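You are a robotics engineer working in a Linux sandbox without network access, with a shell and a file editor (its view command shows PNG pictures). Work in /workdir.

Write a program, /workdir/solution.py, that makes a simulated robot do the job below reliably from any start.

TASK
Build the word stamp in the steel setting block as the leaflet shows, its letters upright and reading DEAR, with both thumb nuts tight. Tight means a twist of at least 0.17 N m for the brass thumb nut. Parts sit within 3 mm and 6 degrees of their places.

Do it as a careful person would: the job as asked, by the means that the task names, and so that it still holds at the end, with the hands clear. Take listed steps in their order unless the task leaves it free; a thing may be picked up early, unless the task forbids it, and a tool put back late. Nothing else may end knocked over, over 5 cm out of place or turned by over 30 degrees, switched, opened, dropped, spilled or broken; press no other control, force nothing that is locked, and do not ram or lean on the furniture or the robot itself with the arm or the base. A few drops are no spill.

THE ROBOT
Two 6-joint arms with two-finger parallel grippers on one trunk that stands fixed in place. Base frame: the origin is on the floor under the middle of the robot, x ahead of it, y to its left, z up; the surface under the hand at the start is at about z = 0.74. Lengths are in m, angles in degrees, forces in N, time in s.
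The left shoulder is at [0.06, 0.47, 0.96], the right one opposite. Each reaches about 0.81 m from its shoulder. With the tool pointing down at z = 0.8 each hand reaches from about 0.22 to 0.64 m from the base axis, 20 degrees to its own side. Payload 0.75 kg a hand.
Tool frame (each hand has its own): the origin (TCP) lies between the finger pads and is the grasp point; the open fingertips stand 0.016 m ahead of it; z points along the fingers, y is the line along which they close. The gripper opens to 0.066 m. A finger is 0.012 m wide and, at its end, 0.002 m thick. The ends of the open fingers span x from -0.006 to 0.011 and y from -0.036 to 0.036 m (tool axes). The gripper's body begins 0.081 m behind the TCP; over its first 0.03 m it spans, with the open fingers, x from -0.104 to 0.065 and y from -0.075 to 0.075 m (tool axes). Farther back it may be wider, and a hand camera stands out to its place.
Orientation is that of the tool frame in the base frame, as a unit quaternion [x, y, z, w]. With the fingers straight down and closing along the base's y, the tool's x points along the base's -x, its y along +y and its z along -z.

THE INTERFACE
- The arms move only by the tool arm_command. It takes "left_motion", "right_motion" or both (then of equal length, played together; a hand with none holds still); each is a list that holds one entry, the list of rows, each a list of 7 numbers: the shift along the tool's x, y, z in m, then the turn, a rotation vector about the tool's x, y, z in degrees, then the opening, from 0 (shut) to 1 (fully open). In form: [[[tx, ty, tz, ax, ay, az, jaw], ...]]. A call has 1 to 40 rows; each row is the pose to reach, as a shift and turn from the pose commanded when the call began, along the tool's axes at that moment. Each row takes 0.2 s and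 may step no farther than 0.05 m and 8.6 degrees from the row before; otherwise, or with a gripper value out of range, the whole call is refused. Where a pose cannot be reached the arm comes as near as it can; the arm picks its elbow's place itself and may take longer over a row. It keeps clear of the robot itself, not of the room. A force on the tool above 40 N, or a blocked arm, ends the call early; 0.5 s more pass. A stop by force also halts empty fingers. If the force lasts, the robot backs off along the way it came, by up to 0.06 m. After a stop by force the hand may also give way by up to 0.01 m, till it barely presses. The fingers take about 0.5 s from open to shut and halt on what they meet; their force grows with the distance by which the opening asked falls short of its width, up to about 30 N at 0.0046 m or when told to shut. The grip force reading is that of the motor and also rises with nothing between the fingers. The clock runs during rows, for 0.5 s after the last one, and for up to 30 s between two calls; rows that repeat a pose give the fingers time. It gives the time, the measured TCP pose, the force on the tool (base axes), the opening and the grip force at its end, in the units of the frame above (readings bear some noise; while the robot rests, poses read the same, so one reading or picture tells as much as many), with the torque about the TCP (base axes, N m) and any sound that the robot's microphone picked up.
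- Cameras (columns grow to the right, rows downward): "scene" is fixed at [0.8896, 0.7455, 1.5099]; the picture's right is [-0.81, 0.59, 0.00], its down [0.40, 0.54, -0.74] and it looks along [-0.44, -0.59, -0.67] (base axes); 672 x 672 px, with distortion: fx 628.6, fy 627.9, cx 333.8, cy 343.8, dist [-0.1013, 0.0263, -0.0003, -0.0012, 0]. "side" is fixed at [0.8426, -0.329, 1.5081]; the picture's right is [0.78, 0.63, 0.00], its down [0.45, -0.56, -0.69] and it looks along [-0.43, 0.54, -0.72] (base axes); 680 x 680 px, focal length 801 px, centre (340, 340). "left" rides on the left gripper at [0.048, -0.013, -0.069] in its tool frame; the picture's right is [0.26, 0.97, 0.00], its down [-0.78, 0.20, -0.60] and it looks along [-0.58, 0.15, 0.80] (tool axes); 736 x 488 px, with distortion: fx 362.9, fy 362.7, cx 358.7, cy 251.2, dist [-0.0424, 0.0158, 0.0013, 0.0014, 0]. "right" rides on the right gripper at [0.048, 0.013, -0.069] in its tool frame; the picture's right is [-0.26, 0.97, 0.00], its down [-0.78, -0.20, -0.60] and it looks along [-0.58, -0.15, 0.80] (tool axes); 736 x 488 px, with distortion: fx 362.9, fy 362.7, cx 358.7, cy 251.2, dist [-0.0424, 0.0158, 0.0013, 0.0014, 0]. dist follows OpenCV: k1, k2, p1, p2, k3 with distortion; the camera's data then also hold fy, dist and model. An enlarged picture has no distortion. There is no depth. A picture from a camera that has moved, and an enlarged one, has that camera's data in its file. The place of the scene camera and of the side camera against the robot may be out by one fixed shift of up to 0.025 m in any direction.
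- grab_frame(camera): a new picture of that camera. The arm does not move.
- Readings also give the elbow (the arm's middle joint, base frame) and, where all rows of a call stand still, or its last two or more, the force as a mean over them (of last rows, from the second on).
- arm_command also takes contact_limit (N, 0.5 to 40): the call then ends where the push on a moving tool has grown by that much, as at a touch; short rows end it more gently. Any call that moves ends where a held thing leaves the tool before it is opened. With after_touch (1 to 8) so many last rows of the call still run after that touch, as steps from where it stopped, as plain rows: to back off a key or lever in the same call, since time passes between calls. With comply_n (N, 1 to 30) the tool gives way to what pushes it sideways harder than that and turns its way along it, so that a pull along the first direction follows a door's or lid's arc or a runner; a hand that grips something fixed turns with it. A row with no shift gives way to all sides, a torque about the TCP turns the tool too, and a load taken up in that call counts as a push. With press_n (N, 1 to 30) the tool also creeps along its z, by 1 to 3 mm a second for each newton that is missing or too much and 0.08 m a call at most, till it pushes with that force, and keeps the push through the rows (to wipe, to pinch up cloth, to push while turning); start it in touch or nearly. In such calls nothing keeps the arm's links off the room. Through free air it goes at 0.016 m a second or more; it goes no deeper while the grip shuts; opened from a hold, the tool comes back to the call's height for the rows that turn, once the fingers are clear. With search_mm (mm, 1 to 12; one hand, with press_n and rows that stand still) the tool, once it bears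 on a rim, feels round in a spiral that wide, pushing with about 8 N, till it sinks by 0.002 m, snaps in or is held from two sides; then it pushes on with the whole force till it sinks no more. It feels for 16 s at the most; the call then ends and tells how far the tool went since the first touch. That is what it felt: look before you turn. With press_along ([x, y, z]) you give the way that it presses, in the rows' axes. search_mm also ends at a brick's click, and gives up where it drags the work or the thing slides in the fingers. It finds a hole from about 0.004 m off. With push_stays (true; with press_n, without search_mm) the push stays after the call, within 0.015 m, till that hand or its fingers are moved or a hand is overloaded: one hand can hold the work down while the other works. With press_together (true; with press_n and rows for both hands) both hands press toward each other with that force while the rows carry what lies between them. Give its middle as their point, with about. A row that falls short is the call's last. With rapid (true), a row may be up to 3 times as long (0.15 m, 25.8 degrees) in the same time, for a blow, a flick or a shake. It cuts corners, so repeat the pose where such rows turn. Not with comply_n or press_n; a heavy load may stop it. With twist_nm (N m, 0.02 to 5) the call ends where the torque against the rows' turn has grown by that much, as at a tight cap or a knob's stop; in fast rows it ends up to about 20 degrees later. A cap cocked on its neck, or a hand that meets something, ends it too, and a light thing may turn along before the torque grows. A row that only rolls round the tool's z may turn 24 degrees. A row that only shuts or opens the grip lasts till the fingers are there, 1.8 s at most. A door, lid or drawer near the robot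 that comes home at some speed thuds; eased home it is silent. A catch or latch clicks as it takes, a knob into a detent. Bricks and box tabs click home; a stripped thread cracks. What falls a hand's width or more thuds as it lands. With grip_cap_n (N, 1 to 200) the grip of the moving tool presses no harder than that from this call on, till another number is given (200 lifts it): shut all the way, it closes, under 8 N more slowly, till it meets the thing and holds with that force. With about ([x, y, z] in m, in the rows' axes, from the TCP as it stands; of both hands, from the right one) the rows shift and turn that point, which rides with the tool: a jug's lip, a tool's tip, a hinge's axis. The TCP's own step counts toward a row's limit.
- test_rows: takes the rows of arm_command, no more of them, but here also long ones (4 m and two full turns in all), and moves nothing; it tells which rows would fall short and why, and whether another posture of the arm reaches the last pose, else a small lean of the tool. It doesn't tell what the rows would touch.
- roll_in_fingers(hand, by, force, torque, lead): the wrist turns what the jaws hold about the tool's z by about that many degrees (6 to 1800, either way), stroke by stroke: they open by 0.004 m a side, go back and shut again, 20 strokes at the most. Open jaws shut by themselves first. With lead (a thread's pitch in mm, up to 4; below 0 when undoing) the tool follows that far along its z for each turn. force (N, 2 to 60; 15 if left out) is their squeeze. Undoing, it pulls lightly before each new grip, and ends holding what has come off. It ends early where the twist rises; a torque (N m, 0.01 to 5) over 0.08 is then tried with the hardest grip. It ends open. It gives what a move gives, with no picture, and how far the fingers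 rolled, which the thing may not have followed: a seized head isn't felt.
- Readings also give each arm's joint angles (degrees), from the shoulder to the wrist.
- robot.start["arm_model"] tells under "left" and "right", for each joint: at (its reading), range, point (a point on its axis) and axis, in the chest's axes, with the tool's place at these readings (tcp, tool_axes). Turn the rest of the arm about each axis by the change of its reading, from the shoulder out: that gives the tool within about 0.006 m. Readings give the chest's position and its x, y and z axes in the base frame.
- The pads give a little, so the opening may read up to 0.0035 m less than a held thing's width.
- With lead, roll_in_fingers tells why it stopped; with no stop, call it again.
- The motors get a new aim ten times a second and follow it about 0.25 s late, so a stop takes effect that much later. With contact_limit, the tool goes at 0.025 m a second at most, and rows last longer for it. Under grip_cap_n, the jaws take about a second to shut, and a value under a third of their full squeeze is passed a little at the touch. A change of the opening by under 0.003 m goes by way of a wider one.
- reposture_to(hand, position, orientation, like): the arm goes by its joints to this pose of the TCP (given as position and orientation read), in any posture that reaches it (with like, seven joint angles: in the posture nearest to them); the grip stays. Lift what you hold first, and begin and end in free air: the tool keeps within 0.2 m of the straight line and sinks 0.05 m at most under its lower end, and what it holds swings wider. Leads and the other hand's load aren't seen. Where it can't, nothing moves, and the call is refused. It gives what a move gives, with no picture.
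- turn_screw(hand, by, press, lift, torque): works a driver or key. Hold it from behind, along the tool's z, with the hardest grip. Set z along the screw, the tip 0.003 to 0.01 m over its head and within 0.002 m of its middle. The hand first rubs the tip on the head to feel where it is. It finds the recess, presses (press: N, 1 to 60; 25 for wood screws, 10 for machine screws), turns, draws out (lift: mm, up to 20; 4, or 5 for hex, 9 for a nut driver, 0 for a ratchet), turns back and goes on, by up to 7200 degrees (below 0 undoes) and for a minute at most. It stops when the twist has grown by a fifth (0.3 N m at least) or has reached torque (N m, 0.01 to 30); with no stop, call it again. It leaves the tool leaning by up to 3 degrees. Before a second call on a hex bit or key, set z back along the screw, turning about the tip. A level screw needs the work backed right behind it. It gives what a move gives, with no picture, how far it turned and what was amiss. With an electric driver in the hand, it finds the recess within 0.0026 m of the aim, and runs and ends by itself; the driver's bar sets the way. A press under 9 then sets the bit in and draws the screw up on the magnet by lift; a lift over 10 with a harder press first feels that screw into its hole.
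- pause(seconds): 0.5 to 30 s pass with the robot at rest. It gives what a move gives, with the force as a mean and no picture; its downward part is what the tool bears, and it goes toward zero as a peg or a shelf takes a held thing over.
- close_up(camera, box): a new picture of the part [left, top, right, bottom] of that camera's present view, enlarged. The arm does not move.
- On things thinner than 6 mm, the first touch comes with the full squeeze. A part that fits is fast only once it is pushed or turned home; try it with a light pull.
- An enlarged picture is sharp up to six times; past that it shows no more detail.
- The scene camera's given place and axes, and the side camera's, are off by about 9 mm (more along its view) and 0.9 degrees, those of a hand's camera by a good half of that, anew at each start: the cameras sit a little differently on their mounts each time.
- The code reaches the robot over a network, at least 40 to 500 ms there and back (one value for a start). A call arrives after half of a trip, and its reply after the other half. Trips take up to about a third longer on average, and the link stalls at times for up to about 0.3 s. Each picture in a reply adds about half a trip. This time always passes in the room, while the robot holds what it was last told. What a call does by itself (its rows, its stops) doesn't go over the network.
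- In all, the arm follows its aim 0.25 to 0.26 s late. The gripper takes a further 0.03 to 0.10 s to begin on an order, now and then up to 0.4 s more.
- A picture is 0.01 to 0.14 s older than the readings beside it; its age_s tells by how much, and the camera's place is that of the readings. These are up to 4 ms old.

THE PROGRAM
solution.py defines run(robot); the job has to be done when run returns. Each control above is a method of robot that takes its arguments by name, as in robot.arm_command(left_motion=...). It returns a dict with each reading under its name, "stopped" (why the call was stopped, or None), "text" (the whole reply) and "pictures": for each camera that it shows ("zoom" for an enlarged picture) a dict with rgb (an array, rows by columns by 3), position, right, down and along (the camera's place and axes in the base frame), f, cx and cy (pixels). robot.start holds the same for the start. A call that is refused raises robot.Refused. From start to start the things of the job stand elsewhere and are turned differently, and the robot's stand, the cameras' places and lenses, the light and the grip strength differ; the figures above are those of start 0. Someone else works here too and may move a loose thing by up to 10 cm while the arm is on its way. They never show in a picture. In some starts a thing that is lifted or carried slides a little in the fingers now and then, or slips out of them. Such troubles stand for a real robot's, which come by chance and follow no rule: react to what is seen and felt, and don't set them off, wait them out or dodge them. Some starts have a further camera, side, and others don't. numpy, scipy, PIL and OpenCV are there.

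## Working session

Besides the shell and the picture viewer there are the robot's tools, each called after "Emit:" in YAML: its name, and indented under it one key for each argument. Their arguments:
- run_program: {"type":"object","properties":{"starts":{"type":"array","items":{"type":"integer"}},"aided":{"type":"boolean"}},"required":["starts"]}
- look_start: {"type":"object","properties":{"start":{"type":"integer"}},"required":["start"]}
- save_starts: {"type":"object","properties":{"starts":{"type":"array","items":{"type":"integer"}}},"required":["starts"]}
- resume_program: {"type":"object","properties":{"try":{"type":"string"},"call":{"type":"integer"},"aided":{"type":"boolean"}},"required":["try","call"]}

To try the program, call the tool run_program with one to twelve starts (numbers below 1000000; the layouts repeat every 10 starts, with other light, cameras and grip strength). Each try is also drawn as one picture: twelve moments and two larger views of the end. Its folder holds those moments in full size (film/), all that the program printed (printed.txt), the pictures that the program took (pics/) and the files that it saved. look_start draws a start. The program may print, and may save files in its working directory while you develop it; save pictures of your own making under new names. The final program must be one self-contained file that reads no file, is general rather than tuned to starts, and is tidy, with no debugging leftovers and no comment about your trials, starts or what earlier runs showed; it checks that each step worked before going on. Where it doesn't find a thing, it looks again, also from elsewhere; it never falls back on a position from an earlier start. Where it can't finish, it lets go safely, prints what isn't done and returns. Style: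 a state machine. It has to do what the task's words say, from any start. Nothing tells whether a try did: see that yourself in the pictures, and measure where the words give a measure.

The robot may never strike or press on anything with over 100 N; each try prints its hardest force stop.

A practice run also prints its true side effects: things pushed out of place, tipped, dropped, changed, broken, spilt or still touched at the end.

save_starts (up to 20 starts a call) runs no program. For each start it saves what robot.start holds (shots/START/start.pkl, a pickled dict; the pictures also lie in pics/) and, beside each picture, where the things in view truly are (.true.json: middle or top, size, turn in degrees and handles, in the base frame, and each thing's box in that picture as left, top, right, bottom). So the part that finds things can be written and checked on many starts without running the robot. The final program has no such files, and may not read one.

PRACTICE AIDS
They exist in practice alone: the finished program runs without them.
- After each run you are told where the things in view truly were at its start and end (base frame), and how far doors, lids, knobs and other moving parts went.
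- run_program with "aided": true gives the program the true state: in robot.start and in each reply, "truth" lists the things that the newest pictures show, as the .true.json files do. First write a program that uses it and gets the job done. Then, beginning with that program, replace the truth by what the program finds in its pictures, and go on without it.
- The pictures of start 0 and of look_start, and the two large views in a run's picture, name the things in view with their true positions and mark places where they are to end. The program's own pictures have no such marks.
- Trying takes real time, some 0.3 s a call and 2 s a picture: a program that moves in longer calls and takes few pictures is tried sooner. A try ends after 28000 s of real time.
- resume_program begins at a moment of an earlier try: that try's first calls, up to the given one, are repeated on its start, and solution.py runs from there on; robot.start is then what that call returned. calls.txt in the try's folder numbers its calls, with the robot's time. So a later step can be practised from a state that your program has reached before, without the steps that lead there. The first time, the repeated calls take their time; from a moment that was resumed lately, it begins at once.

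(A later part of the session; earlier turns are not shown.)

```bash
cd /workdir; cat src/f_eyes.py src/g_arm.py
```

```text
# ---------------------------------------------------------------- looking

ZONE = (0.22, 0.6), (-0.3, 0.42)
CELL = 2 * MM


def around(at, radius):
    return (at[0] - radius, at[0] + radius), (at[1] - radius, at[1] + radius)


class Eyes:
    """Reads the hand cameras' pictures into the belief."""

    def __init__(self, parts):
        self.parts = parts
        self.belief = Belief(parts)
        self.picture = self.side = self.camera = self.fingers = None
        xs, ys = np.meshgrid(*(np.arange(low, high, CELL) for low, high in ZONE))
        self.cells = np.dstack([xs, ys, np.full(xs.shape, TABLE_Z)])
        self.bare = np.zeros(self.cells.shape[:2], bool)
        self.decoys = []

    def show(self, side, picture, q, opening):
        """Makes this picture, taken at joint readings q, the one that is looked at."""
        self.picture, self.side, self.camera = picture, side, (side, 'mount')
        self.fingers = fingers_shape(opening)
        self.belief.arm_at(side, q)
        if self.camera not in self.belief.support:
            self.belief.seat(self.camera, side, inv(tool_at(SIDES[side], q)) @ picture.given, MOUNT_DOUBT)

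    def screens(self, belief, but=()):
        """What may hide edges in the picture: the fingers and the known parts."""
        back = inv(belief.place(self.camera))
        bodies = [(self.fingers.solids, back @ belief.place(self.side), 0.8 * MM)]
        return bodies + [(part.look.shape.solids, back @ belief.place(part), 0.5 * MM)
                         for part in self.parts if part not in but and belief.knows(part)]

    def riders(self, part):
        """The part and all that rests on it."""
        return [part] + [other for other in self.parts if part in self.belief.stack(other)[:-1]]

    def gauge_fingers(self):
        """Finds the empty fingers in the picture, which tells how the camera sits on the hand."""
        place, cov = self.belief.expect(self.camera, self.side)
        cov = cov + spread(0.3, 0.1)
        sight = Sight(self.picture, self.fingers, place, cov, hunt(self.picture, self.fingers, place, cov, []), [])
        if sight.score < 0.5:
            return False
        self.belief.learn(self.camera, self.side, sight, 0.05)
        return True

    def sight(self, belief, part, slack, pinned=False, least=0.3):
        """The part as seen near where the belief has it, give or take slack; None if it isn't there."""
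        place, cov = belief.expect(self.camera, part)
        cov = cov + slack + spread(0.2, 0.2)
        cloud = cov
        if pinned:
            ray = unit(inv(place)[:3, 3])
            pin = np.diag([0, 0, 0, 0, 0, np.radians(part.look.yaw_step) ** -2])
            pin[:3, :3] = (np.eye(3) - np.outer(ray, ray)) / (1.2 * part.look.grain * MM) ** 2
            cloud = np.linalg.inv(np.linalg.inv(cov) + pin)
        shape, others = part.look.shape, self.screens(belief, [part])
        sight = Sight(self.picture, shape, place, cov, hunt(self.picture, shape, place, cloud, others), others)
        if not pinned:
            unmoved = Sight(self.picture, shape, place, cov, place, others)
            if unmoved.score + unmoved.weakest / 2 + 0.1 > sight.score + sight.weakest / 2:
                sight = unmoved
        if sight.score < part.look.surest or self.share(belief, part, sight.place) < least:
            return None
        if belief.support[part] in SIDES:
            return sight
        # A long part that has moved lengthwise still shows its long edges in their places, but no others.
        moved = np.abs(step_of(inv(place) @ sight.place))
        still = not pinned and moved[:2].max() < 1.5 * MM and np.degrees(moved[5]) < 1.5
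        if sight.weakest < (0.45 if still else 0.62) * sight.score:
            return None
        plain = not pinned and (sight.score > 0.8 or not (slack.any() or belief.support[part] == TABLE))
        return sight if plain or self.painted(part.look, sight.place, others, not pinned) else None

    def share(self, belief, part, place):
        """How much of a part shows at this pose in the picture, leaving aside what it carries."""
        edges = Edges(self.picture, part.look.shape, place, self.screens(belief, self.riders(part)), 1)
        return edges.count / max(edges.possible, 1)

    def painted(self, look, place, others, expected=False):
        """Whether the colours at this pose suit a part; where it is expected, glare will do as well."""
        spots = apply(place, look.spots)
        pixels = self.picture.pixels(spots)
        which = self.picture.inside(pixels) & unhidden(spots, others + [(look.shape.solids, place, -0.3 * MM)])
        if which.mean() <= 0.15:
            return False
        colours = self.picture.sample(pixels[which][None])[0]
        return look.paint(colours, which) or (expected and look.shiny and np.mean(colours.min(axis=1) > 200) > 0.3)

    def agrees(self, part, sight):
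        """Takes in a sight if it suits the belief; tells whether it did."""
        trial = self.belief.copy()
        suits = trial.learn(self.camera, part, sight, part.look.size) < 20
        if suits:
            self.belief = trial
        return suits

    def confirm(self, part, least=0.3):
        """Whether the part shows where it is believed to be, which sharpens the belief."""
        sight = self.sight(self.belief, part, spread(0, 0), least=least)
        return bool(sight) and self.agrees(part, sight)

    def track(self, part, slack, least=0.3):
        """Updates a part that may have moved by about slack; tells whether it was seen."""
        sight = self.sight(self.belief, part, slack, least=least)
        if not sight or self.agrees(part, sight):
            return bool(sight)
        if sight.weakest < 0.6 and self.belief.support[part] == TABLE:
            return False
        self.belief.loosen(part, slack)
        self.belief.learn(self.camera, part, sight, part.look.size)
        return True

    def in_view(self, part):
        """Whether most of the part would show in the picture, were it where it is believed to be."""
        return self.share(self.belief, part, self.belief.between(self.camera, part)[0]) > 0.6

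    def doubt(self, part, side, tool):
        """How roughly (m) one picture from this tool pose would place a part that stands level."""
        back = inv(tool @ self.belief.between(side, (side, 'mount'))[0])
        bodies = [(self.fingers.solids, back @ tool, 2 * MM)]
        for other in self.parts:
            if other is not part and self.belief.knows(other):
                held = self.belief.support[other] == side
                place = tool @ self.belief.between(side, other)[0] if held else self.belief.place(other)
                bodies.append((other.look.shape.solids, back @ place, 2 * MM))
        place = back @ self.belief.place(part)
        edges = Edges(self.picture, part.look.shape, place, bodies, 1)
        if edges.count < 8:
            return np.inf
        rates = edges.rates(place)[0][:, [0, 1, 5]] / (1, 1, 0.06)
        hidden = max(0.0, 0.25 - edges.count / edges.possible)
        return np.sqrt(np.trace(np.linalg.inv(rates.T @ rates + np.eye(3)))) + 0.01 * hidden

    def fits(self, part, bounds, tries, height, prior):
        """The places where a part may be in its present posture, each as (rank, posture, belief, sight)."""
        camera, table = self.belief.place(self.camera), self.belief.place(TABLE)
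        others, level = self.screens(self.belief, self.riders(part)), inv(camera) @ table @ shift(z=height)
        for guess in part.look.scan(self.picture, part.look, level, bounds, others, tries):
            trial = self.belief.copy()
            trial.seat(part, TABLE, inv(table) @ camera @ self.same_way(part, guess), prior)
            sight = not self.taken(trial, part) and self.sight(trial, part, spread(0, 0), pinned=True)
            if sight and sight.score > 0.62 and sight.weakest > 0.75 * (len(self.riders(part)) > 1):
                yield sight.weakest * sight.extent ** 0.3, part.posture, trial, sight

    def find(self, part, bounds, tries=3, height=0.0, prior=ON_TABLE, any_posture=False):
        """Seeks a part at this height over the table, within bounds (x and y ranges); tells whether it was seen."""
        found = [(0.0, part.posture, None, None)]
        for posture in range(len(part.postures)) if any_posture else [part.posture]:
            part.assume(posture)
            found += self.fits(part, bounds, tries, height, prior)
        _, posture, trial, sight = max(found, key=lambda each: each[0])
        part.assume(posture)
        if sight and not (self.belief.support.get(part) == TABLE and self.agrees(part, sight)):
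            trial.learn(self.camera, part, sight, part.look.size)
            self.belief = trial
        return bool(sight)

    def find_at(self, part, support, place, prior):
        """Seeks a part near this place on a support; tells whether it was seen."""
        trial = self.belief.copy()
        trial.seat(part, support, place, prior)
        sight = self.sight(trial, part, spread(0, 0), least=0.5)
        if sight and sight.score > 0.7 and self.painted(part.look, sight.place, self.screens(trial, [part])):
            trial.learn(self.camera, part, sight, part.look.size)
            self.belief = trial
        return self.belief is trial

    def taken(self, trial, part):
        """Whether another part, or a thing that was mistaken for one, is known to stand where the trial has this one."""
        core = apply(trial.place(part), (0, 0, 7 * MM))
        return any(np.linalg.norm(core[:2] - at) < 0.02 for at in self.decoys) or any(
            solid.distance(apply(inv(trial.place(other)), core)) < 4 * MM
            for other in self.parts if other not in self.riders(part) and trial.knows(other)
            for solid in other.look.bulk)

    def same_way(self, part, place):
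        """Of the poses in the picture at which a part looks as at place, the one nearest to its believed turn."""
        if not self.belief.knows(part):
            return place
        turned = yaw_of(inv(place) @ self.belief.between(self.camera, part)[0])
        return place @ turn('z', turned - wrap(turned, part.look.period))

    def map_table(self):
        """Notes which of the table's cells in view are bare: of even colour, or taken only by the job's parts."""
        points = apply(inv(self.belief.place(self.camera)), self.cells)
        pixels, ranges = self.picture.pixels(points), np.linalg.norm(points, axis=2)
        seen = self.picture.inside(pixels, 6) & (points[..., 2] > 0.5 * ranges)
        fingers, *parts = [(solids, place, 5 * MM) for solids, place, _ in self.screens(self.belief, self.parts[-1:])]
        seen[seen] = unhidden(points[seen], [fingers])
        if seen.any():
            blur = 0.6 * CELL * self.picture.f[0] / np.median(ranges[seen])
            flat = self.picture.sample(pixels, cv2.GaussianBlur(self.picture.rgb, (0, 0), blur))
            light, dark = cv2.dilate(flat, None), cv2.erode(flat, None)
            even = (light - dark).max(axis=2) < 0.18 * (25 + light.max(axis=2))
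            self.bare[seen] = even[seen] | ~unhidden(points[seen], parts)

    def at_cells(self, grid, points):
        """The values of a grid over the table's cells under these points."""
        columns, rows = np.rint((points[:, :2] - self.cells[0, 0, :2]) / CELL).astype(int).T
        return grid[rows.clip(0, len(grid) - 1), columns.clip(0, grid.shape[1] - 1)]


# ---------------------------------------------------------------- moving

PLAY = np.array([0.12, 0.72, 0.33, 0.09, 0.1, 0.22])
FULL_OPENING = 0.066


class Trouble(Exception):
    """A step didn't work as it should."""


def held_up(sign, q):
    """The aim at which the joints, were they free of friction, would sag to q."""
    reach = np.linalg.norm((links(sign, q)[2][:3, 3] - shoulder_of(sign))[:2])
    return q - (0, 1.8 * reach, 0.45, 0, 0, 0)


def line(sign, start, end, step=0.02):
    """Joint angles along the straight way from start to end, with the wrist kept within its range."""
    a, b = tool_at(sign, start)[:3, 3], tool_at(sign, end)[:3, 3]
    count = int(max(np.linalg.norm(b - a) / step, np.abs(end - start).max() / (step * 400))) + 1
    shares = np.arange(1, count) / count
    return [joints_for(sign, pose(tool_at(sign, start + s * (end - start))[:3, :3], a + s * (b - a)))
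            for s in shares] + [end]


class Arm:
    """One arm, led joint by joint so that its sag and the play of its friction are made up for."""

    def __init__(self, robot, side):
        self.robot, self.side, self.sign = robot, side, SIDES[side]
        self.jaw = FULL_OPENING
        self.read(robot.start)
        self.lost_aim()

    def read(self, reply):
        side = self.side
        self.reply = reply
        self.tool = pose(Rotation.from_quat(reply[side + '_orientation']).as_matrix(), reply[side + '_position'])
        self.q = joints_for(self.sign, self.tool)
        self.opening = reply[side + '_gripper_width']
        self.push = reply.get(side + '_mean force', reply[side + '_ft_force'])[2]
        self.torque = -np.dot(reply[side + '_wrist_torque'], self.tool[:3, 2])

    def call(self, control, **arguments):
        try:
            self.read(getattr(self.robot, control)(**arguments))
        except self.robot.Refused as refusal:
            raise Trouble(f'{control} was refused: {refusal}')
        return self.reply

    def rows(self, steps, **options):
        """Plays rows given as poses from the present aim; tells why they were stopped, if they were."""
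        jaw = float(np.clip(self.jaw / FULL_OPENING, 0, 1))
        rows = [[*step[:3].tolist(), *np.degrees(step[3:]).tolist(), jaw] for step in steps]
        stopped = self.call('arm_command', **{self.side + '_motion': [rows]}, **options)['stopped']
        if stopped:
            self.lost_aim()
        return stopped

    def anchor(self, q):
        """Goes to joint angles q through free air, after which the aim is known exactly."""
        aim = held_up(self.sign, q)
        tool = tool_at(self.sign, aim)
        self.call('reposture_to', hand=self.side, position=tool[:3, 3].tolist(),
                  orientation=Rotation.from_matrix(tool[:3, :3]).as_quat().tolist(),
                  like=np.insert(q, 2, 0.0).tolist())
        self.aim, self.bias, self.way = aim, np.zeros(6), np.sign(q - self.q)

    def lost_aim(self):
        """After the robot has moved its aim by itself, the arm has sagged as far under it as friction lets it."""
        self.way = np.array([0.0, 1.0, 1.0, 0.0, 0.0, 0.0])
        self.aim, self.bias = held_up(self.sign, self.q) + self.way * PLAY, np.zeros(6)

    def visit(self, aims, **options):
        """Plays one row for each of these nearby aims; tells why it was stopped, if it was."""
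        back = inv(tool_at(self.sign, self.aim))
        before, stopped = self.q, self.rows([step_of(back @ tool_at(self.sign, aim)) for aim in aims], **options)
        if not stopped:
            self.aim = aims[-1]
            self.way = np.where(np.abs(self.q - before) > 0.15, np.sign(self.q - before), self.way)
        return stopped

    def trim(self, change):
        """Turns the wrist's three joints a little. They stick in small moves, so they are shaken loose first."""
        wanted, aim = self.q[3:] + change, self.aim.copy()
        moved = np.abs(change) > (0.07, 0.07, 0.25)
        aim[3:] = np.where(moved, wanted, self.q[3:]) + self.bias[3:]
        shaken = aim - np.r_[0, 0, 0, 1.0 * moved]
        stopped = self.visit([shaken, shaken, aim, aim])
        self.bias[3:] += 0.5 * moved * np.clip(wanted - self.q[3:], -0.5, 0.5)
        return stopped

    def sink(self, drop, straight):
        """Lowers the aim by the shoulder alone, or straight down with the wrist's help."""
        rates, change = jacobian(self.sign, self.q), np.zeros(6)
        joints, axes = ([1, 3, 4], [0, 1, 2]) if straight else ([1], [2])
        change[joints] = np.degrees(np.linalg.solve(rates[axes][:, joints], -drop * UP[axes]))
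        return self.visit([self.aim + change * share for share in (0.5, 1, 1, 1)])

    def seek(self, down):
        """Presses along down (tool axes) and feels round for the hole that the held part is to sink into."""
        self.rows([np.zeros(6)] * 5, press_n=6, search_mm=3, press_along=down.tolist())
        self.lost_aim()

    def haul(self, path):
        """Leads the arm slowly along a path against a load, whose drag must not count toward the bias."""
        bias = self.bias.copy()
        stopped = self.follow(path, pace=0.12)
        self.bias = bias
        return stopped

    def relax(self):
        """Takes the aim back to where the arm is, so that it no longer pulls or presses."""
        return self.visit(list(np.linspace(self.aim, held_up(self.sign, self.q) + self.bias, 4)[1:]))

    def roll(self, path, free, **options):
        """Plays a path that mainly turns the last joint; a free hand shows how far its aim is out.

        That shakes all joints but the shoulder loose, so elbow and wrist make up for where it sticks.
        """
        rates, fix = jacobian(self.sign, self.q)[:3], np.zeros(6)
        fix[2:5] = np.linalg.solve(rates[:, 2:5], rates[:, 1] * np.clip(path[0][1] - self.q[1], -PLAY[1], PLAY[1]))
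        stopped = self.visit([held_up(self.sign, q) + self.bias + fix for q in path[:1] + path + path[-1:]], **options)
        if free and not stopped:
            miss = path[-1] + fix - self.q
            miss[1] -= np.clip(miss[1], -PLAY[1], PLAY[1])
            self.bias[:5] += 0.5 * np.clip(miss[:5], -1, 1)
        return stopped

    def follow(self, *legs, pace=1.0):
        """Leads the arm along paths of joint readings, halting between them; tells why it was stopped, if it was."""
        aims, turning_point = [self.aim], self.q.copy()
        led = np.zeros(6, bool)
        for leg in legs:
            marks = aims[-1:]
            for q in leg:
                moved = np.abs(q - turning_point) > 0.03
                self.way = np.where(moved, np.sign(q - turning_point), self.way)
                turning_point = np.where(moved, q, turning_point)
                led |= moved
                aim = held_up(self.sign, q) + self.bias + self.way * PLAY
                marks += line(self.sign, marks[-1], np.where(led, aim, self.aim), 0.04)
            aims += self.paced(marks, pace) + marks[-1:]
        aims += aims[-1:]
        while len(aims) > 1:
            back = inv(tool_at(self.sign, aims[0]))
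            steps = [step_of(back @ tool_at(self.sign, aim)) for aim in aims[1:41]]
            count = next((i for i, step in enumerate(steps) if np.linalg.norm(step[3:]) > 2.8), len(steps))
            stopped = self.rows(steps[:count])
            if stopped:
                return stopped
            aims = aims[count:]
            self.aim = aims[0]
        short = step_of(inv(self.tool) @ tool_at(self.sign, legs[-1][-1]))
        if np.linalg.norm(short[:3]) > 0.03 or np.degrees(np.linalg.norm(short[3:])) > 10:
            self.lost_aim()
            return 'it fell short'
        self.bias += 0.4 * led * np.clip(legs[-1][-1] - self.q, -1, 1)
        return None

    def paced(self, aims, pace):
        """The aims as rows of an even pace that starts and ends gently."""
        tools = [tool_at(self.sign, aim) for aim in aims]
        steps = [step_of(inv(a) @ b) for a, b in zip(tools, tools[1:])]
        costs = [max(np.linalg.norm(s[:3]) / 0.035, np.degrees(np.linalg.norm(s[3:])) / 7.5) + 1e-6 for s in steps]
        marks = np.r_[0, np.cumsum(costs)] / pace
        times = np.linspace(0, 1, int(1.3 * marks[-1] + 1.5 * np.sqrt(marks[-1])) + 2)[1:]
        along = marks[-1] * (0.5 * times + 0.5 * times ** 2 * (3 - 2 * times))
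        return list(np.array([np.interp(along, marks, joint) for joint in np.array(aims).T]).T)

    def grip(self, opening):
        self.jaw = min(opening, FULL_OPENING)
        self.rows([np.zeros(6)] * 3)

    def picture(self):
        return Picture(self.robot.grab_frame(camera=self.side)['pictures'][self.side])
```

```bash
cd /workdir; cat src/h_plan.py
```

```text
# ---------------------------------------------------------------- planning

REACH, STUD_REACH, EASY_REACH, STEADY_REACH = 0.6, 0.594, 0.585, 0.57
CLUTTER_Z = TABLE_Z + 0.04
FAR_X, FAR_Z = 0.585, 0.935
TRUNK_X, TRUNK_Z = 0.185, 0.85
PICK_GAP, LEAVE_GAP, STROKE_GAP = 6 * MM, 3 * MM, 4 * MM
RELAY_COST = 1.5
LONGEST_DRAW = 0.04
FINGERS = np.vstack([solid.skin(spacing * MM) for solid, spacing in zip(fingers_shape(MM).solids, (5, 9, 5, 9))])
BULK = np.vstack([solid.skin(16 * MM) for solid in (
    box(-34, 28, -75, 75, -111, -81), box(-27, 29, -55, 55, -81, -62), box(-115, -34, -28, 28, -150, -90),
    box(28, 72, -40, 40, -111, -58), drum(0, (-240, 40), (-111, 40)))])


def at_trunk(points):
    return np.any((points[:, 0] < TRUNK_X) & (points[:, 2] < TRUNK_Z))


class Move:
    """One piece of handling: a part, the hand and its hold, and the place on a support where it is to go."""

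    def __init__(self, part, side, hold, support, place):
        self.part, self.side, self.hold, self.support, self.place = part, side, hold, support, place


class Room:
    """Tells where a hand may be, among the known things other than the ones left out."""

    def __init__(self, belief, parts, but=()):
        self.belief, self.bodies = belief, []
        for part in parts:
            if part not in but and belief.knows(part):
                back = inv(belief.place(part))
                self.bodies += [(solid, back, part.look.berth) for solid in part.look.bulk]

    def gap(self, points):
        """How far the points keep from the things; more than 0.03 m counts as far."""
        least, middle = 1.0, points.mean(axis=0)
        radius = np.linalg.norm(points - middle, axis=1).max() + 0.03
        for solid, back, berth in self.bodies:
            if solid.distance(apply(back, middle)) < radius:
                local = apply(back, points)
                near = np.all((local > solid.low - 0.03) & (local < solid.high + 0.03), axis=1)
                if near.any():
                    least = min(least, solid.distance(local[near]).min() - berth)
        return least

    def stretch(self, side, tool):
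        """How far the wrist is from the shoulder at this tool pose."""
        return np.linalg.norm(apply(tool, (0, 0, -HAND)) - apply(self.belief.stand(side), shoulder_of(SIDES[side])))

    def arm_cost(self, side, tool):
        """How awkward this tool pose is for the arm and the body of the hand; inf where it can't be."""
        far, bulk = self.stretch(side, tool), apply(tool, BULK)
        lowest = bulk[:, 2].min()
        if far > REACH or lowest < TABLE_Z + 0.015 or at_trunk(bulk):
            return np.inf
        q = self.belief.readings_for(side, tool)
        if np.any(q < LIMITS[:, 0] + 6) or np.any(q > LIMITS[:, 1] - 6) or q[4] < 15:
            return np.inf
        _, elbow, wrist, _ = links(SIDES[side], q)
        gap = min(self.gap(bulk), self.gap(np.linspace(elbow[:3, 3], wrist[:3, 3], 12) - 0.04 * UP))
        if gap < 4 * MM:
            return np.inf
        beyond = max(0.0, bulk[bulk[:, 2] < FAR_Z, 0].max(initial=0) - FAR_X)
        return (100 * max(0.0, far - EASY_REACH) + 80 * max(0.0, 0.016 - gap) + (150 * beyond) ** 2
                + 100 * max(0.0, TABLE_Z + 0.03 - lowest) + angle_between(tool[:3, 2], -UP) ** 2 / 800)

    def finger_gap(self, tool, opening):
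        points = FINGERS.copy()
        points[:, 1] += np.sign(points[:, 1]) * opening / 2
        return self.gap(apply(tool, points))

    def cost(self, side, at, hold, gap):
        """How awkward it is to have a hold on a part at this pose, with the fingers gap away from it."""
        tool = at @ hold.tool
        cost = self.arm_cost(side, tool)
        if cost == np.inf:
            return cost
        free = self.finger_gap(shift(z=2.5 * MM) @ tool, min(hold.width + 2 * gap, FULL_OPENING))
        return np.inf if free < 0 else cost + 200 * max(0.0, 3 * MM - free)

    def passes(self, side, path, opening, load):
        """Whether the hand and its load (points in the tool frame) get along a path of joint readings."""
        for q in path:
            tool = self.belief.tool(side, q)
            bulk = apply(tool, BULK)
            if abs(q[5]) > LIMITS[5, 1] or self.gap(bulk) < 4 * MM or self.finger_gap(tool, opening) < 8 * MM:
                return False
            if np.any((bulk[:, 0] > FAR_X + 0.015) & (bulk[:, 2] < FAR_Z)) or at_trunk(bulk):
                return False
            if len(load) and self.gap(apply(tool, load)) < 12 * MM:
                return False
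        return True

    def sector(self, side, nut, hold):
        """The last joint's angles at which a clockwise stroke through this hold on a nut may begin and end."""
        middle, ends = self.belief.readings_for(side, nut @ hold.tool)[5], []
        for way in (SIDES[side], -SIDES[side]):
            angles = np.arange(middle, 163 * way, 10 * way)
            tools = rolled(self.belief, side, nut, hold, angles[1:])
            free = itertools.takewhile(lambda tool: self.arm_cost(side, tool) < 4, tools)
            ends.append(middle + 10 * way * len(list(free)))
        return ends


def rolled(belief, side, nut, hold, angles):
    """The tool poses of a hold on a nut that is turned till the last joint reads these angles."""
    middle = belief.readings_for(side, nut @ hold.tool)[5]
    return [nut @ turn('z', SIDES[side] * (angle - middle)) @ hold.tool for angle in angles]


def cheapest(options):
    """Of options (cost, ...) the possible ones, the cheapest first."""
    return sorted((option for option in options if option[0] < np.inf), key=lambda option: option[0])


def cheapest_at(room, options, at, gap):
    """The cheapest of options (cost, side, hold) once the part stands at this pose."""
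    best = np.inf, None, None
    for cost, side, hold in options[:40]:
        if cost < best[0]:
            cost += room.cost(side, at @ hold.tipped, hold, gap)
            best = min(best, (cost, side, hold), key=lambda option: option[0])
    return best


def holds_on(room, part):
    """The ways (cost, side, hold) to take a part where it stands, the cheapest first."""
    place = room.belief.place(part)
    return cheapest((hold.cost + room.cost(side, place, hold, PICK_GAP), side, hold)
                    for side, hold in itertools.product(SIDES, part.holds))


def plan_move(room, part, picks, support, seats, spots, misses):
    """The next move that brings a part to one of its seats on support, or to a spot from where it can go on.

    Each miss of the seat with the present hold speaks for setting the part down and taking it anew.
    """
    under = room.belief.place(support)
    ends = {(side, hold): min(((room.cost(side, under @ seat, hold, LEAVE_GAP), seat) for seat in seats),
                              key=lambda option: option[0])
            for side, hold in itertools.product(SIDES, part.holds) if hold.final}
    best, move = np.inf, None
    for cost, side, hold in picks:
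        cost += 0.6 * misses + (ends[side, hold][0] if hold.final else np.inf)
        if cost < best:
            best, move = cost, Move(part, side, hold, support, ends[side, hold][1])
    lasts = cheapest((hold.cost + cost, side, hold) for (side, hold), (cost, _) in ends.items())
    if not picks or not lasts:
        return None
    for spot in spots:
        if RELAY_COST + picks[0][0] + lasts[0][0] > best - 0.05:
            break
        cost, side, hold = cheapest_at(room, picks, spot, LEAVE_GAP)
        if RELAY_COST + cost + lasts[0][0] < best:
            cost += RELAY_COST + cheapest_at(room, lasts, spot, PICK_GAP)[0]
            if cost < best:
                best, move = cost, Move(part, side, hold, TABLE, inv(room.belief.place(TABLE)) @ spot)
    return move


def plan_setting_down(room, part, picks, spots):
    """The cheapest move that brings a part to one of the first spots that will do."""
    options = ((*cheapest_at(room, picks, spot, LEAVE_GAP), spot) for spot in spots)
    options = cheapest(itertools.islice((option for option in options if option[0] < np.inf), 24))
    return next((Move(part, side, hold, TABLE, inv(room.belief.place(TABLE)) @ spot @ hold.tipped)
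                 for _, side, hold, spot in options), None)


def plan_screwing(room, nut, frame, seat):
    """The hand and hold that give the longest strokes on a nut that is on its stud."""
    place, options = room.belief.place(frame) @ seat, []
    for side, hold in itertools.product(SIDES, nut.holds):
        cost = room.cost(side, place, hold, PICK_GAP) if hold.final else np.inf
        if cost < 4:
            options.append((cost + 300 / (np.ptp(room.sector(side, place, hold)) + 10), side, hold))
    return next((Move(nut, side, hold, frame, seat) for _, side, hold in cheapest(options)), None)


def stud_stretch(room, block):
    """With the block at this pose, how far the nearer arm has to stretch for the farther stud."""
    top = (POCKET_FLOOR + NUT_SEAT + FINGERTIP + NUT_TOP / 2) * MM
    tools = [hanging(apply(block, (end * STUD_X * MM, 0, top)), 0) for end in (-1, 1)]
    return max(min(room.stretch(side, tool) for side in SIDES) for tool in tools)


def draws_of(eyes, room, block, side):
    """The draws (cost, way) of the block over the table that an arm can make. It is stiff only toward its shoulder."""
    place = room.belief.place(block)
    heading = unit((shoulder_of(SIDES[side]) - place[:3, 3]) * (1, 1, 0))
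    rim = apply(place, [np.add(a, share * np.subtract(b, a)) * MM
                        for a, b in rectangle(160, 62, 8) for share in np.linspace(0, 1, 20)])
    cost = 0.03
    for length in np.arange(0.012, 0.11, 0.004):
        ahead = rim + heading * (length + 4 * MM)
        if room.gap(ahead) < 3 * MM:
            return
        cost += 0.01 * np.mean(~eyes.at_cells(eyes.bare, ahead))
        yield cost + 0.5 * length, length * heading


def plan_draw(eyes, room, block, sides, drawn):
    """The hand and the way of the next draw that brings the block's studs to where the arms are steady.

    drawn is the way that the block has been drawn so far. The way is nought where no draw is worth it.
    """
    options = []
    for draws in itertools.product(*([(0.0, np.zeros(3)), *draws_of(eyes, room, block, side)] for side in sides)):
        costs, ways = zip(*draws)
        far = stud_stretch(room, shift(*sum(ways)) @ room.belief.place(block))
        cost = (sum(costs) + 5 * max(0.0, far - STEADY_REACH) + 30 * max(0.0, far - STUD_REACH)
                + 10 * max(0.0, np.linalg.norm(drawn + sum(ways)) - LONGEST_DRAW))
        longer = np.linalg.norm(ways, axis=1).argmax()
        options.append((cost, sides[longer], ways[longer]))
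    return cheapest(options)[0][1:]


def free_spots(eyes, room, part):
    """Poses on the bare table, in reach of both hands where possible, at which the part has room to stand."""
    space = cv2.distanceTransform(np.pad(eyes.bare, 1).astype(np.uint8), cv2.DIST_L2, 5)[1:-1, 1:-1] * CELL
    corners = [look.corners for look, _ in part.postures[:part.posture + 1]]
    length, width = np.ptp(corners[0][:, :2], axis=0)
    spine = np.linspace(-1, 1, 7)[:, None] * (max(length - width, 0) / 2, 0, 0)
    xs, ys = np.meshgrid(np.arange(0.28, 0.5, 0.02), np.arange(-0.12, 0.3, 0.02))
    places = sorted(zip(xs.ravel(), ys.ravel()), key=lambda at: np.hypot(at[0] - 0.33, at[1]))
    table, taken = room.belief.place(TABLE)[2, 3], []
    for x, y in places:
        if len(taken) >= 12 or any(np.hypot(x - a, y - b) < 0.03 for a, b in taken):
            continue
        for yaw in range(0, 360 if part.posture else max(part.look.period, 90), 30):
            spot = shift(x, y, table) @ turn('z', yaw)
            if (eyes.at_cells(space, apply(spot, spine)).min() > width / 2 + 0.012
                    and room.gap(apply(spot, np.vstack([*corners, spine]))) > 0.015):
                taken += [(x, y)] * ((x, y) not in taken)
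                yield spot
```

```bash
cd /workdir; cat src/i_skills.py
```

```text
# ---------------------------------------------------------------- skills

PARKING = {'left': hanging((0.27, 0.36, 1.1), -15), 'right': hanging((0.28, -0.34, 1.07), 15)}
HUBS = {'left': (0.35, 0.08), 'right': (0.35, -0.1)}
TOUCH = 7.0
BITE, SNUG, FIRM, TIGHT = 0.1, 0.14, 0.2, 0.27
FREE_TURNS, SPARE_GAP, PRESS = 5.2, 2.3 * MM, 3 * MM
STANDING, SET_DOWN, DRAGGED = (spread((mm, mm, 0.1), (0.1, 0.1, mm)) for mm in (6, 2.5, 1.5))
IN_FINGERS, ASKEW, ALONG_STUD = spread(2, 5), spread(5, 10), spread((0, 0, 2), 0)


def raised(place, height):
    return shift(z=height) @ place


class Hands:
    """What the arms do with the parts, guided by the hand cameras."""

    def __init__(self, robot, parts):
        self.parts, self.arms = parts, {side: Arm(robot, side) for side in SIDES}
        self.eyes = Eyes(parts)
        self.gauged, self.parked, self.lost, self.turns = set(), set(), {}, {}

    @property
    def belief(self):
        for side, arm in self.arms.items():
            if self.eyes.belief.joints.get(side) is not arm.q:
                self.eyes.belief.arm_at(side, arm.q)
        return self.eyes.belief

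    def held(self, side):
        return next((part for part in self.parts if self.belief.support.get(part) == side), None)

    def load(self, side):
        """Points all over what a hand holds, in its tool frame."""
        part = self.held(side)
        if part is None:
            return np.zeros((0, 3))
        return apply(self.belief.between(side, part)[0], Solid(part.look.corners).skin(8 * MM))

    def room(self, but=()):
        carried = [part for side in SIDES if self.held(side) for part in self.eyes.riders(self.held(side))]
        return Room(self.belief, self.parts, list(but) + carried)

    def lose(self, part):
        """Notes that a part has to be sought near where it was. One that carries others keeps its last pose."""
        self.lost[part] = self.belief.place(part)[:3, 3]
        if len(self.eyes.riders(part)) == 1:
            self.forget(part)

    def forget(self, part):
        self.belief.forget(part)
        part.assume(0)

    # ---- going about

    def path(self, side, tools, start=None):
        path = [self.arms[side].q if start is None else start]
        for tool in tools:
            path += line(SIDES[side], path[-1], self.belief.readings_for(side, tool))
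        return path[1:]

    @staticmethod
    def check(side, stopped):
        if stopped:
            raise Trouble(f'the {side} arm was stopped: {stopped}')

    def go(self, side, *tools):
        self.check(side, self.arms[side].follow(self.path(side, tools)))

    def travel(self, side, goal):
        """Takes the hand up, over and down to goal, as low as the things on the way allow."""
        for other in SIDES:
            if other != side:
                self.park(other)
        self.parked.discard(side)
        self.check(side, self.arms[side].follow(*self.route(side, goal)))

    def route(self, side, goal):
        arm, room, load, start = self.arms[side], self.room(), self.load(side), self.belief.place(side)
        lowest = np.vstack([load, (0, 0, FINGERTIP * MM)])
        floor = CLUTTER_Z + max(-(lowest @ tool[2, :3]).min() for tool in (start, goal))
        for height in floor + np.array([0, 0.025, 0.05, 0.09, 0.15, 0.27]):
            up, over = (raised(tool, max(0.0, height - tool[2, 3])) for tool in (start, goal))
            hub = [pose(tool[:3, :3], (*HUBS[side], tool[2, 3])) for tool in (up, over)]
            for stops in ([over], hub + [over]):
                rise = self.path(side, [up])
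                across = self.path(side, stops, rise[-1])
                if room.passes(side, across, max(arm.opening, arm.jaw), load):
                    return rise, across, self.path(side, [goal], across[-1])
        raise Trouble(f'there is no free way for the {side} hand')

    def park(self, side):
        if side not in self.parked:
            self.check(side, self.arms[side].follow(*self.route(side, PARKING[side])))
            self.parked.add(side)

    def rise(self):
        """Takes both hands straight up, over everything, and then to their parking places."""
        for arm in self.arms.values():
            arm.anchor(joints_for(arm.sign, raised(arm.tool, max(0.0, 1.07 - arm.tool[2, 3]))))
        for side in sorted(SIDES, key=lambda side: -abs(self.arms[side].tool[1, 3])):
            self.arms[side].anchor(joints_for(SIDES[side], PARKING[side]))
            self.parked.add(side)

    def withdraw(self, side):
        """Lifts a hand clear of its work; it opens fully unless it holds a part."""
        arm = self.arms[side]
        self.go(side, raised(self.belief.place(side), 0.05))
        if not self.held(side):
            arm.grip(FULL_OPENING)
        arm.anchor(arm.q)

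    def back_off(self, side):
        """Takes a hand out of whatever it was doing; it keeps only a part that it still holds."""
        arm = self.arms[side]
        if self.held(side) and arm.opening < 4 * MM:
            self.lose(self.held(side))
        if not self.held(side):
            arm.grip(arm.opening + 2 * PICK_GAP)
        self.withdraw(side)

    # ---- looking

    def look(self, side):
        arm = self.arms[side]
        self.eyes.show(side, arm.picture(), arm.q, arm.opening)
        if not self.held(side) and side not in self.gauged and self.eyes.gauge_fingers():
            self.gauged.add(side)

    def track(self, part, least=0.3):
        """Updates a part from the last picture; if it should show there and doesn't, it is sought farther off."""
        eyes, support = self.eyes, self.belief.support[part]
        if support == TABLE:
            return eyes.track(part, STANDING, least) or eyes.find(part, around(self.belief.place(part)[:, 3], 0.12))
        if support in SIDES:
            return eyes.track(part, IN_FINGERS, least) or eyes.track(part, ASKEW)
        return eyes.confirm(part, least)

    def confirm_all(self, but=()):
        """Sharpens the belief on the resting parts; returns the loose ones that should show but are not to be seen."""
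        resting = [part for part in self.parts[:-1]
                   if part not in but and self.belief.knows(part) and self.belief.support[part] not in SIDES]
        return [part for part in resting if not self.eyes.confirm(part) and self.belief.support[part] == TABLE
                and self.eyes.in_view(part) and not self.track(part)]

    def sight_anew(self, side, part, least=0.3):
        """Looks at a part and what it rests on; tells whether it still is about where it was believed to be."""
        before, stack = self.belief.place(part), self.belief.stack(part)
        self.look(side)
        if self.held(side):
            self.track(self.held(side))
        self.confirm_all(but=stack)
        if not any([self.track(each, least) for each in stack]):
            self.lose(stack[0])
            raise Trouble(f'the {stack[0]} is not where it was')
        moved = step_of(inv(before) @ self.belief.place(part))
        return np.linalg.norm(moved[:3]) < 0.012 and np.degrees(np.linalg.norm(moved[3:])) < 12

    # ---- fine moves

    def offset(self, key, goal):
        """The shift and turn, in base axes, that take a hand or what it holds to goal."""
        now = self.belief.place(key)
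        return goal[:3, 3] - now[:3, 3], rotvec(goal @ inv(now))

    def tool_for(self, side, key, goal):
        """The tool pose that brings key, the hand or what it holds, to goal."""
        return goal @ self.belief.between(key, side)[0]

    def centre(self, side, key, goal, tolerance):
        """Trims the wrist till key will pass through goal when the shoulder alone lowers the arm."""
        arm = self.arms[side]
        for _ in range(4):
            way, twist = self.offset(key, goal)
            rates = jacobian(arm.sign, arm.q)
            rates[:3] += np.cross(rates[3:].T, self.belief.between(side, key)[0][:3, 3] @ arm.tool[:3, :3].T).T
            change = np.linalg.solve(rates[[0, 1, 2, 5]][:, [1, 3, 4, 5]], np.r_[way, twist[2]])[1:]
            miss = np.linalg.norm(rates[:2, 3:] @ change)
            if (miss < tolerance and abs(np.degrees(change[2])) < 0.45) or way[2] > -2 * MM:
                return
            self.check(side, arm.trim(np.clip(np.degrees(change), -4, 4)))

    def lower(self, side, key, goal, straight_from, beyond=0.0):
        """Lowers key to goal, or beyond it, till it meets something; tells how far over goal it ends."""
        for _ in range(30):
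            height = -self.offset(key, goal)[0][2]
            if height + beyond < 0.8 * MM or self.arms[side].push > TOUCH:
                break
            straight = height < straight_from
            self.check(side, self.arms[side].sink(min(height + beyond, (3.0 if straight else 1.8) * MM), straight))
        return height

    # ---- pick and place

    def reach(self, move):
        """Brings the open fingers round the part; False if it has moved so that a new plan is needed."""
        part, side, hold, arm = move.part, move.side, move.hold, self.arms[move.side]
        self.travel(side, raised(self.belief.place(part) @ hold.tool, 0.06))
        if not self.sight_anew(side, part):
            return False
        self.eyes.map_table()
        arm.jaw = min(hold.width + 2 * PICK_GAP, FULL_OPENING)
        self.go(side, *(raised(self.belief.place(part) @ hold.tool, height) for height in (0.045, 0.02)))
        if not self.sight_anew(side, part):
            self.withdraw(side)
            return False
        goal = self.belief.place(part) @ hold.tool
        self.go(side, raised(goal, 0.006))
        self.centre(side, side, goal, 0.9 * MM)
        self.lower(side, side, goal, 0, beyond=-1.2 * MM)
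        if np.abs(self.offset(side, goal)[0]).max() > 4.5 * MM:
            raise Trouble(f'the fingers do not get down to the {part}')
        return True

    def pinch(self, move):
        arm = self.arms[move.side]
        arm.grip(0)
        if not -4.5 * MM < arm.opening - move.hold.width < 2 * MM:
            raise Trouble(f'the fingers closed to {arm.opening / MM:.1f} mm on the {move.part}')

    def grasp(self, move):
        """Closes the fingers on the part, which from then on goes with the hand."""
        try:
            self.pinch(move)
        except Trouble:
            self.lose(move.part)
            raise
        slid = step_of(self.belief.between(move.side, move.part)[0] @ move.hold.tool) * (1, 0, 1, 0, 1, 0)
        place = pose_of(slid) @ inv(move.hold.tool)
        carry = adjoint(inv(place))
        self.belief.seat(move.part, move.side, place, carry @ spread((0.8, 0.4, 0.8), (1, 1, 0.8)) @ carry.T)

    def check_held(self, move):
        if self.arms[move.side].opening < move.hold.width - 6 * MM:
            self.lose(move.part)
            raise Trouble(f'the {move.part} has left the fingers')

    def goal(self, move):
        return self.belief.place(move.support) @ move.place

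    def height(self, move):
        """How far the part is over its goal."""
        return -self.offset(move.part, self.goal(move))[0][2]

    def over_goal(self, move, height):
        """The tool pose at which the held part is this high over its goal."""
        return self.tool_for(move.side, move.part, raised(self.goal(move), height))

    def let_go(self, move):
        arm = self.arms[move.side]
        arm.relax()
        arm.grip(move.hold.width + 2 * LEAVE_GAP)
        self.withdraw(move.side)

    def set_down(self, move):
        """Stands the held part on its spot of the table; False if that has been taken meanwhile."""
        self.travel(move.side, self.over_goal(move, 0.04))
        self.check_held(move)
        self.look(move.side)
        self.confirm_all()
        self.track(move.part)
        if self.room().gap(apply(self.goal(move), move.part.look.corners)) < 8 * MM:
            return False
        self.go(move.side, self.over_goal(move, 0.004))
        self.lower(move.side, move.part, self.goal(move), np.inf, beyond=4 * MM)
        self.check_held(move)
        place = self.belief.between(TABLE, move.part)[0]
        self.belief.seat(move.part, TABLE, shift(*place[:2, 3]) @ turn('z', yaw_of(place)), SET_DOWN)
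        self.let_go(move)
        return True

    def vantage(self, move):
        """A tool pose near the goal from which the held part hides least of what it goes into."""
        over, room, arm = self.over_goal(move, move.part.mouth + 0.027), self.room(), self.arms[move.side]
        load, options = self.load(move.side), [(0.5, over)]
        for x, y, z in itertools.product((0, -0.03, 0.03, 0.06), (0, -0.03, 0.03, -0.055, 0.055), (0, 0.025)):
            way = over[:3, :2] @ (x, y)
            tool = shift(*way[:2], z) @ over
            if room.arm_cost(move.side, tool) < 3 and (x == y == 0 or room.passes(
                    move.side, [self.belief.readings_for(move.side, tool)], arm.opening, load)):
                options.append((self.eyes.doubt(move.support, move.side, tool) + 0.002 * np.hypot(x, y), tool))
        return cheapest(options)[0][1]

    def sight_fit(self, move):
        """Looks at the held part and at the little that shows of its seat."""
        self.check_held(move)
        self.look(move.side)
        self.track(move.part)
        for other in self.eyes.riders(self.belief.stack(move.support)[0]):
            self.eyes.confirm(other, least=0.04)

    def insert(self, move, depth, seeks):
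        """Lowers the held part into its seat; tells whether it got to within depth of it."""
        part, side = move.part, move.side
        self.go(side, self.over_goal(move, part.mouth + 0.024), self.over_goal(move, part.mouth + 0.009))
        self.sight_fit(move)
        self.centre(side, part, raised(self.goal(move), part.mouth), 0.7 * MM)
        self.lower(side, part, self.goal(move), part.mouth - 2 * MM, beyond=3 * MM)
        for _ in range(seeks):
            if self.height(move) > depth:
                self.arms[side].seek(-self.belief.place(side)[2, :3])
        self.check_held(move)
        if self.height(move) > depth:
            self.sight_fit(move)
        self.belief.loosen(self.belief.stack(move.support)[0], DRAGGED)
        return self.height(move) < depth and np.linalg.norm(self.offset(part, self.goal(move))[0][:2]) < 6 * MM

    def draw(self, move, way):
        """Pulls the block along way by the frame in its pocket."""
        side, arm, block = move.side, self.arms[move.side], move.support
        self.pinch(move)
        start = self.belief.place(side)
        tools = [shift(*share * way - PRESS * UP) @ start for share in np.linspace(0, 1.05, 6)]
        stopped = arm.haul(self.path(side, tools))
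        gone = (self.belief.place(side) - start)[:2, 3]
        self.belief.nudge(block, shift(*gone) @ self.belief.place(block), SET_DOWN)
        self.check(side, stopped)
        self.let_go(move)

    # ---- screwing

    def sector(self, move):
        return self.room([move.part]).sector(move.side, self.goal(move), move.hold)

    def astray(self, move):
        """How far (mm) the nut lies from its place between the fingers, along the tool's axes."""
        return (self.belief.between(move.side, move.part)[0] - inv(move.hold.tool))[:3, 3] / MM

    def roll(self, move, level, stops, free, **options):
        """Rolls the hand round the stud through these angles of the last joint, as for a nut this high over its seat.

        Tells why it was stopped, if it was.
        """
        side, arm, nut = move.side, self.arms[move.side], raised(self.goal(move), level)
        angles = [arm.aim[5] - arm.bias[5]]
        for stop in stops:
            angles += list(np.linspace(angles[-1], stop, int(abs(stop - angles[-1]) / 20) + 2)[1:])
        tools = rolled(self.belief, side, nut, move.hold, angles)
        return arm.roll([self.belief.readings_for(side, tool) for tool in tools], free, **options)

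    def wind_back(self, move, first, last):
        """Opens the fingers a little and brings them round the nut to where a stroke begins."""
        side, arm, stops, seen = move.side, self.arms[move.side], [first], []
        arm.grip(move.hold.width + 2 * STROKE_GAP)
        for _ in range(6):
            self.check(side, self.roll(move, self.height(move), stops, True))
            if abs(self.astray(move)[2]) < 3.5:
                self.look(side)
                self.confirm_all(but=[move.part])
                seen.append(self.eyes.track(move.part, ALONG_STUD))
                x, y, z = self.astray(move)
                if seen[-1] and -2.2 < x < 3 and abs(y) < 2.5 and -3 < z < 4:
                    return
            stops = [first + np.clip(last - first, -50, 50), first]
        if seen and not any(seen):
            self.lose(move.part)
        raise Trouble(f'the fingers do not come to rest round the {move.part}')

    def level(self, move):
        """The height over its seat of a nut that lay just right in the fingers as they are now."""
        return self.height(move) + self.astray(move)[2] * MM

    def stroke(self, move, level, angle, **options):
        """Turns the gripped nut on till the last joint is at angle; tells whether a twist stopped it short."""
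        arm = self.arms[move.side]
        before, stopped = arm.q[5], self.roll(move, level, [angle], False, **options)
        turns = abs(arm.q[5] - before) / 360
        self.turns[move.part] = self.turns.get(move.part, 0.0) + turns
        lower = np.clip(self.height(move) + 0.5 * MM, 0, turns * THREAD_PITCH * MM)
        self.belief.nudge(move.part, raised(self.belief.place(move.part), -lower), spread((0, 0, 0.15 * turns), 0))
        if np.linalg.norm(self.astray(move)[:2]) > 7 or 'torque' not in (stopped or 'torque'):
            raise Trouble(f'the hand was pushed off the {move.part}')
        return bool(stopped)

    def start_thread(self, move):
        """Turns the held nut on the end of its thread, so that it takes."""
        self.belief.seat(move.part, move.support, raised(move.place, THREAD_LENGTH * MM), move.part.play)
        self.turns[move.part] = 0.0
        self.stroke(move, self.level(move) - PRESS, self.sector(move)[1], twist_nm=SNUG)

    def spare(self, move):
        """How far (degrees) the nut surely turns before it meets the plate, by the count of its turns or by sight."""
        seen = (self.height(move) - SPARE_GAP) / (THREAD_PITCH * MM)
        return 360 * max(FREE_TURNS - self.turns.get(move.part, 0.0), seen)

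    def run_down(self, move):
        """Spins the nut down till it is just short of the plate, or till it is stiff in two strokes running."""
        (first, last), stiff = self.sector(move), 0
        for _ in range(int(360 * (THREAD_LENGTH / THREAD_PITCH + 4) / abs(last - first)) + 3):
            if self.spare(move) < 60 or stiff > 1:
                return
            self.wind_back(move, first, last)
            self.pinch(move)
            end = first + np.sign(last - first) * np.clip(self.spare(move), 0, abs(last - first))
            stopped = self.stroke(move, self.level(move) - PRESS, end, twist_nm=SNUG)
            stiff = stiff + 1 if stopped or self.arms[move.side].torque > FIRM else 0
        raise Trouble(f'the {move.part} does not come down')

    def tighten(self, move, twist):
        """Turns the nut on till it takes this twist, or is firm and slips in the pads; tells how far it ran loose.

        The twists are readings, which exceed the true ones by the wrist's friction of about 0.025 N m.
        """
        arm, (first, last), loose = self.arms[move.side], self.sector(move), 0
        for _ in range(int(360 * 3.5 / abs(last - first)) + 1):
            self.wind_back(move, first, last)
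            self.pinch(move)
            level, felt, firm_at = self.level(move) - PRESS / 3, [], []
            while abs(last - arm.q[5]) > 6 and np.linalg.norm(self.astray(move)[:2]) < 4.5:
                step = 6 if firm_at or len(felt) < 2 or max(felt[-2:]) > BITE else 18
                self.stroke(move, level, arm.aim[5] + np.clip(last - arm.aim[5], -step, step))
                felt.append(arm.torque)
                loose += step * (max(felt[-5:]) < SNUG)
                if arm.torque > FIRM:
                    firm_at.append(self.astray(move)[:2])
                slips = len(firm_at) > 1 and np.linalg.norm(firm_at[-1] - firm_at[0]) > 2
                if arm.torque > twist or len(firm_at) > 5 or slips:
                    self.belief.loosen(self.belief.stack(move.part)[0], DRAGGED)
                    return loose
        raise Trouble(f'the {move.part} does not take a twist of {twist} N m')
```

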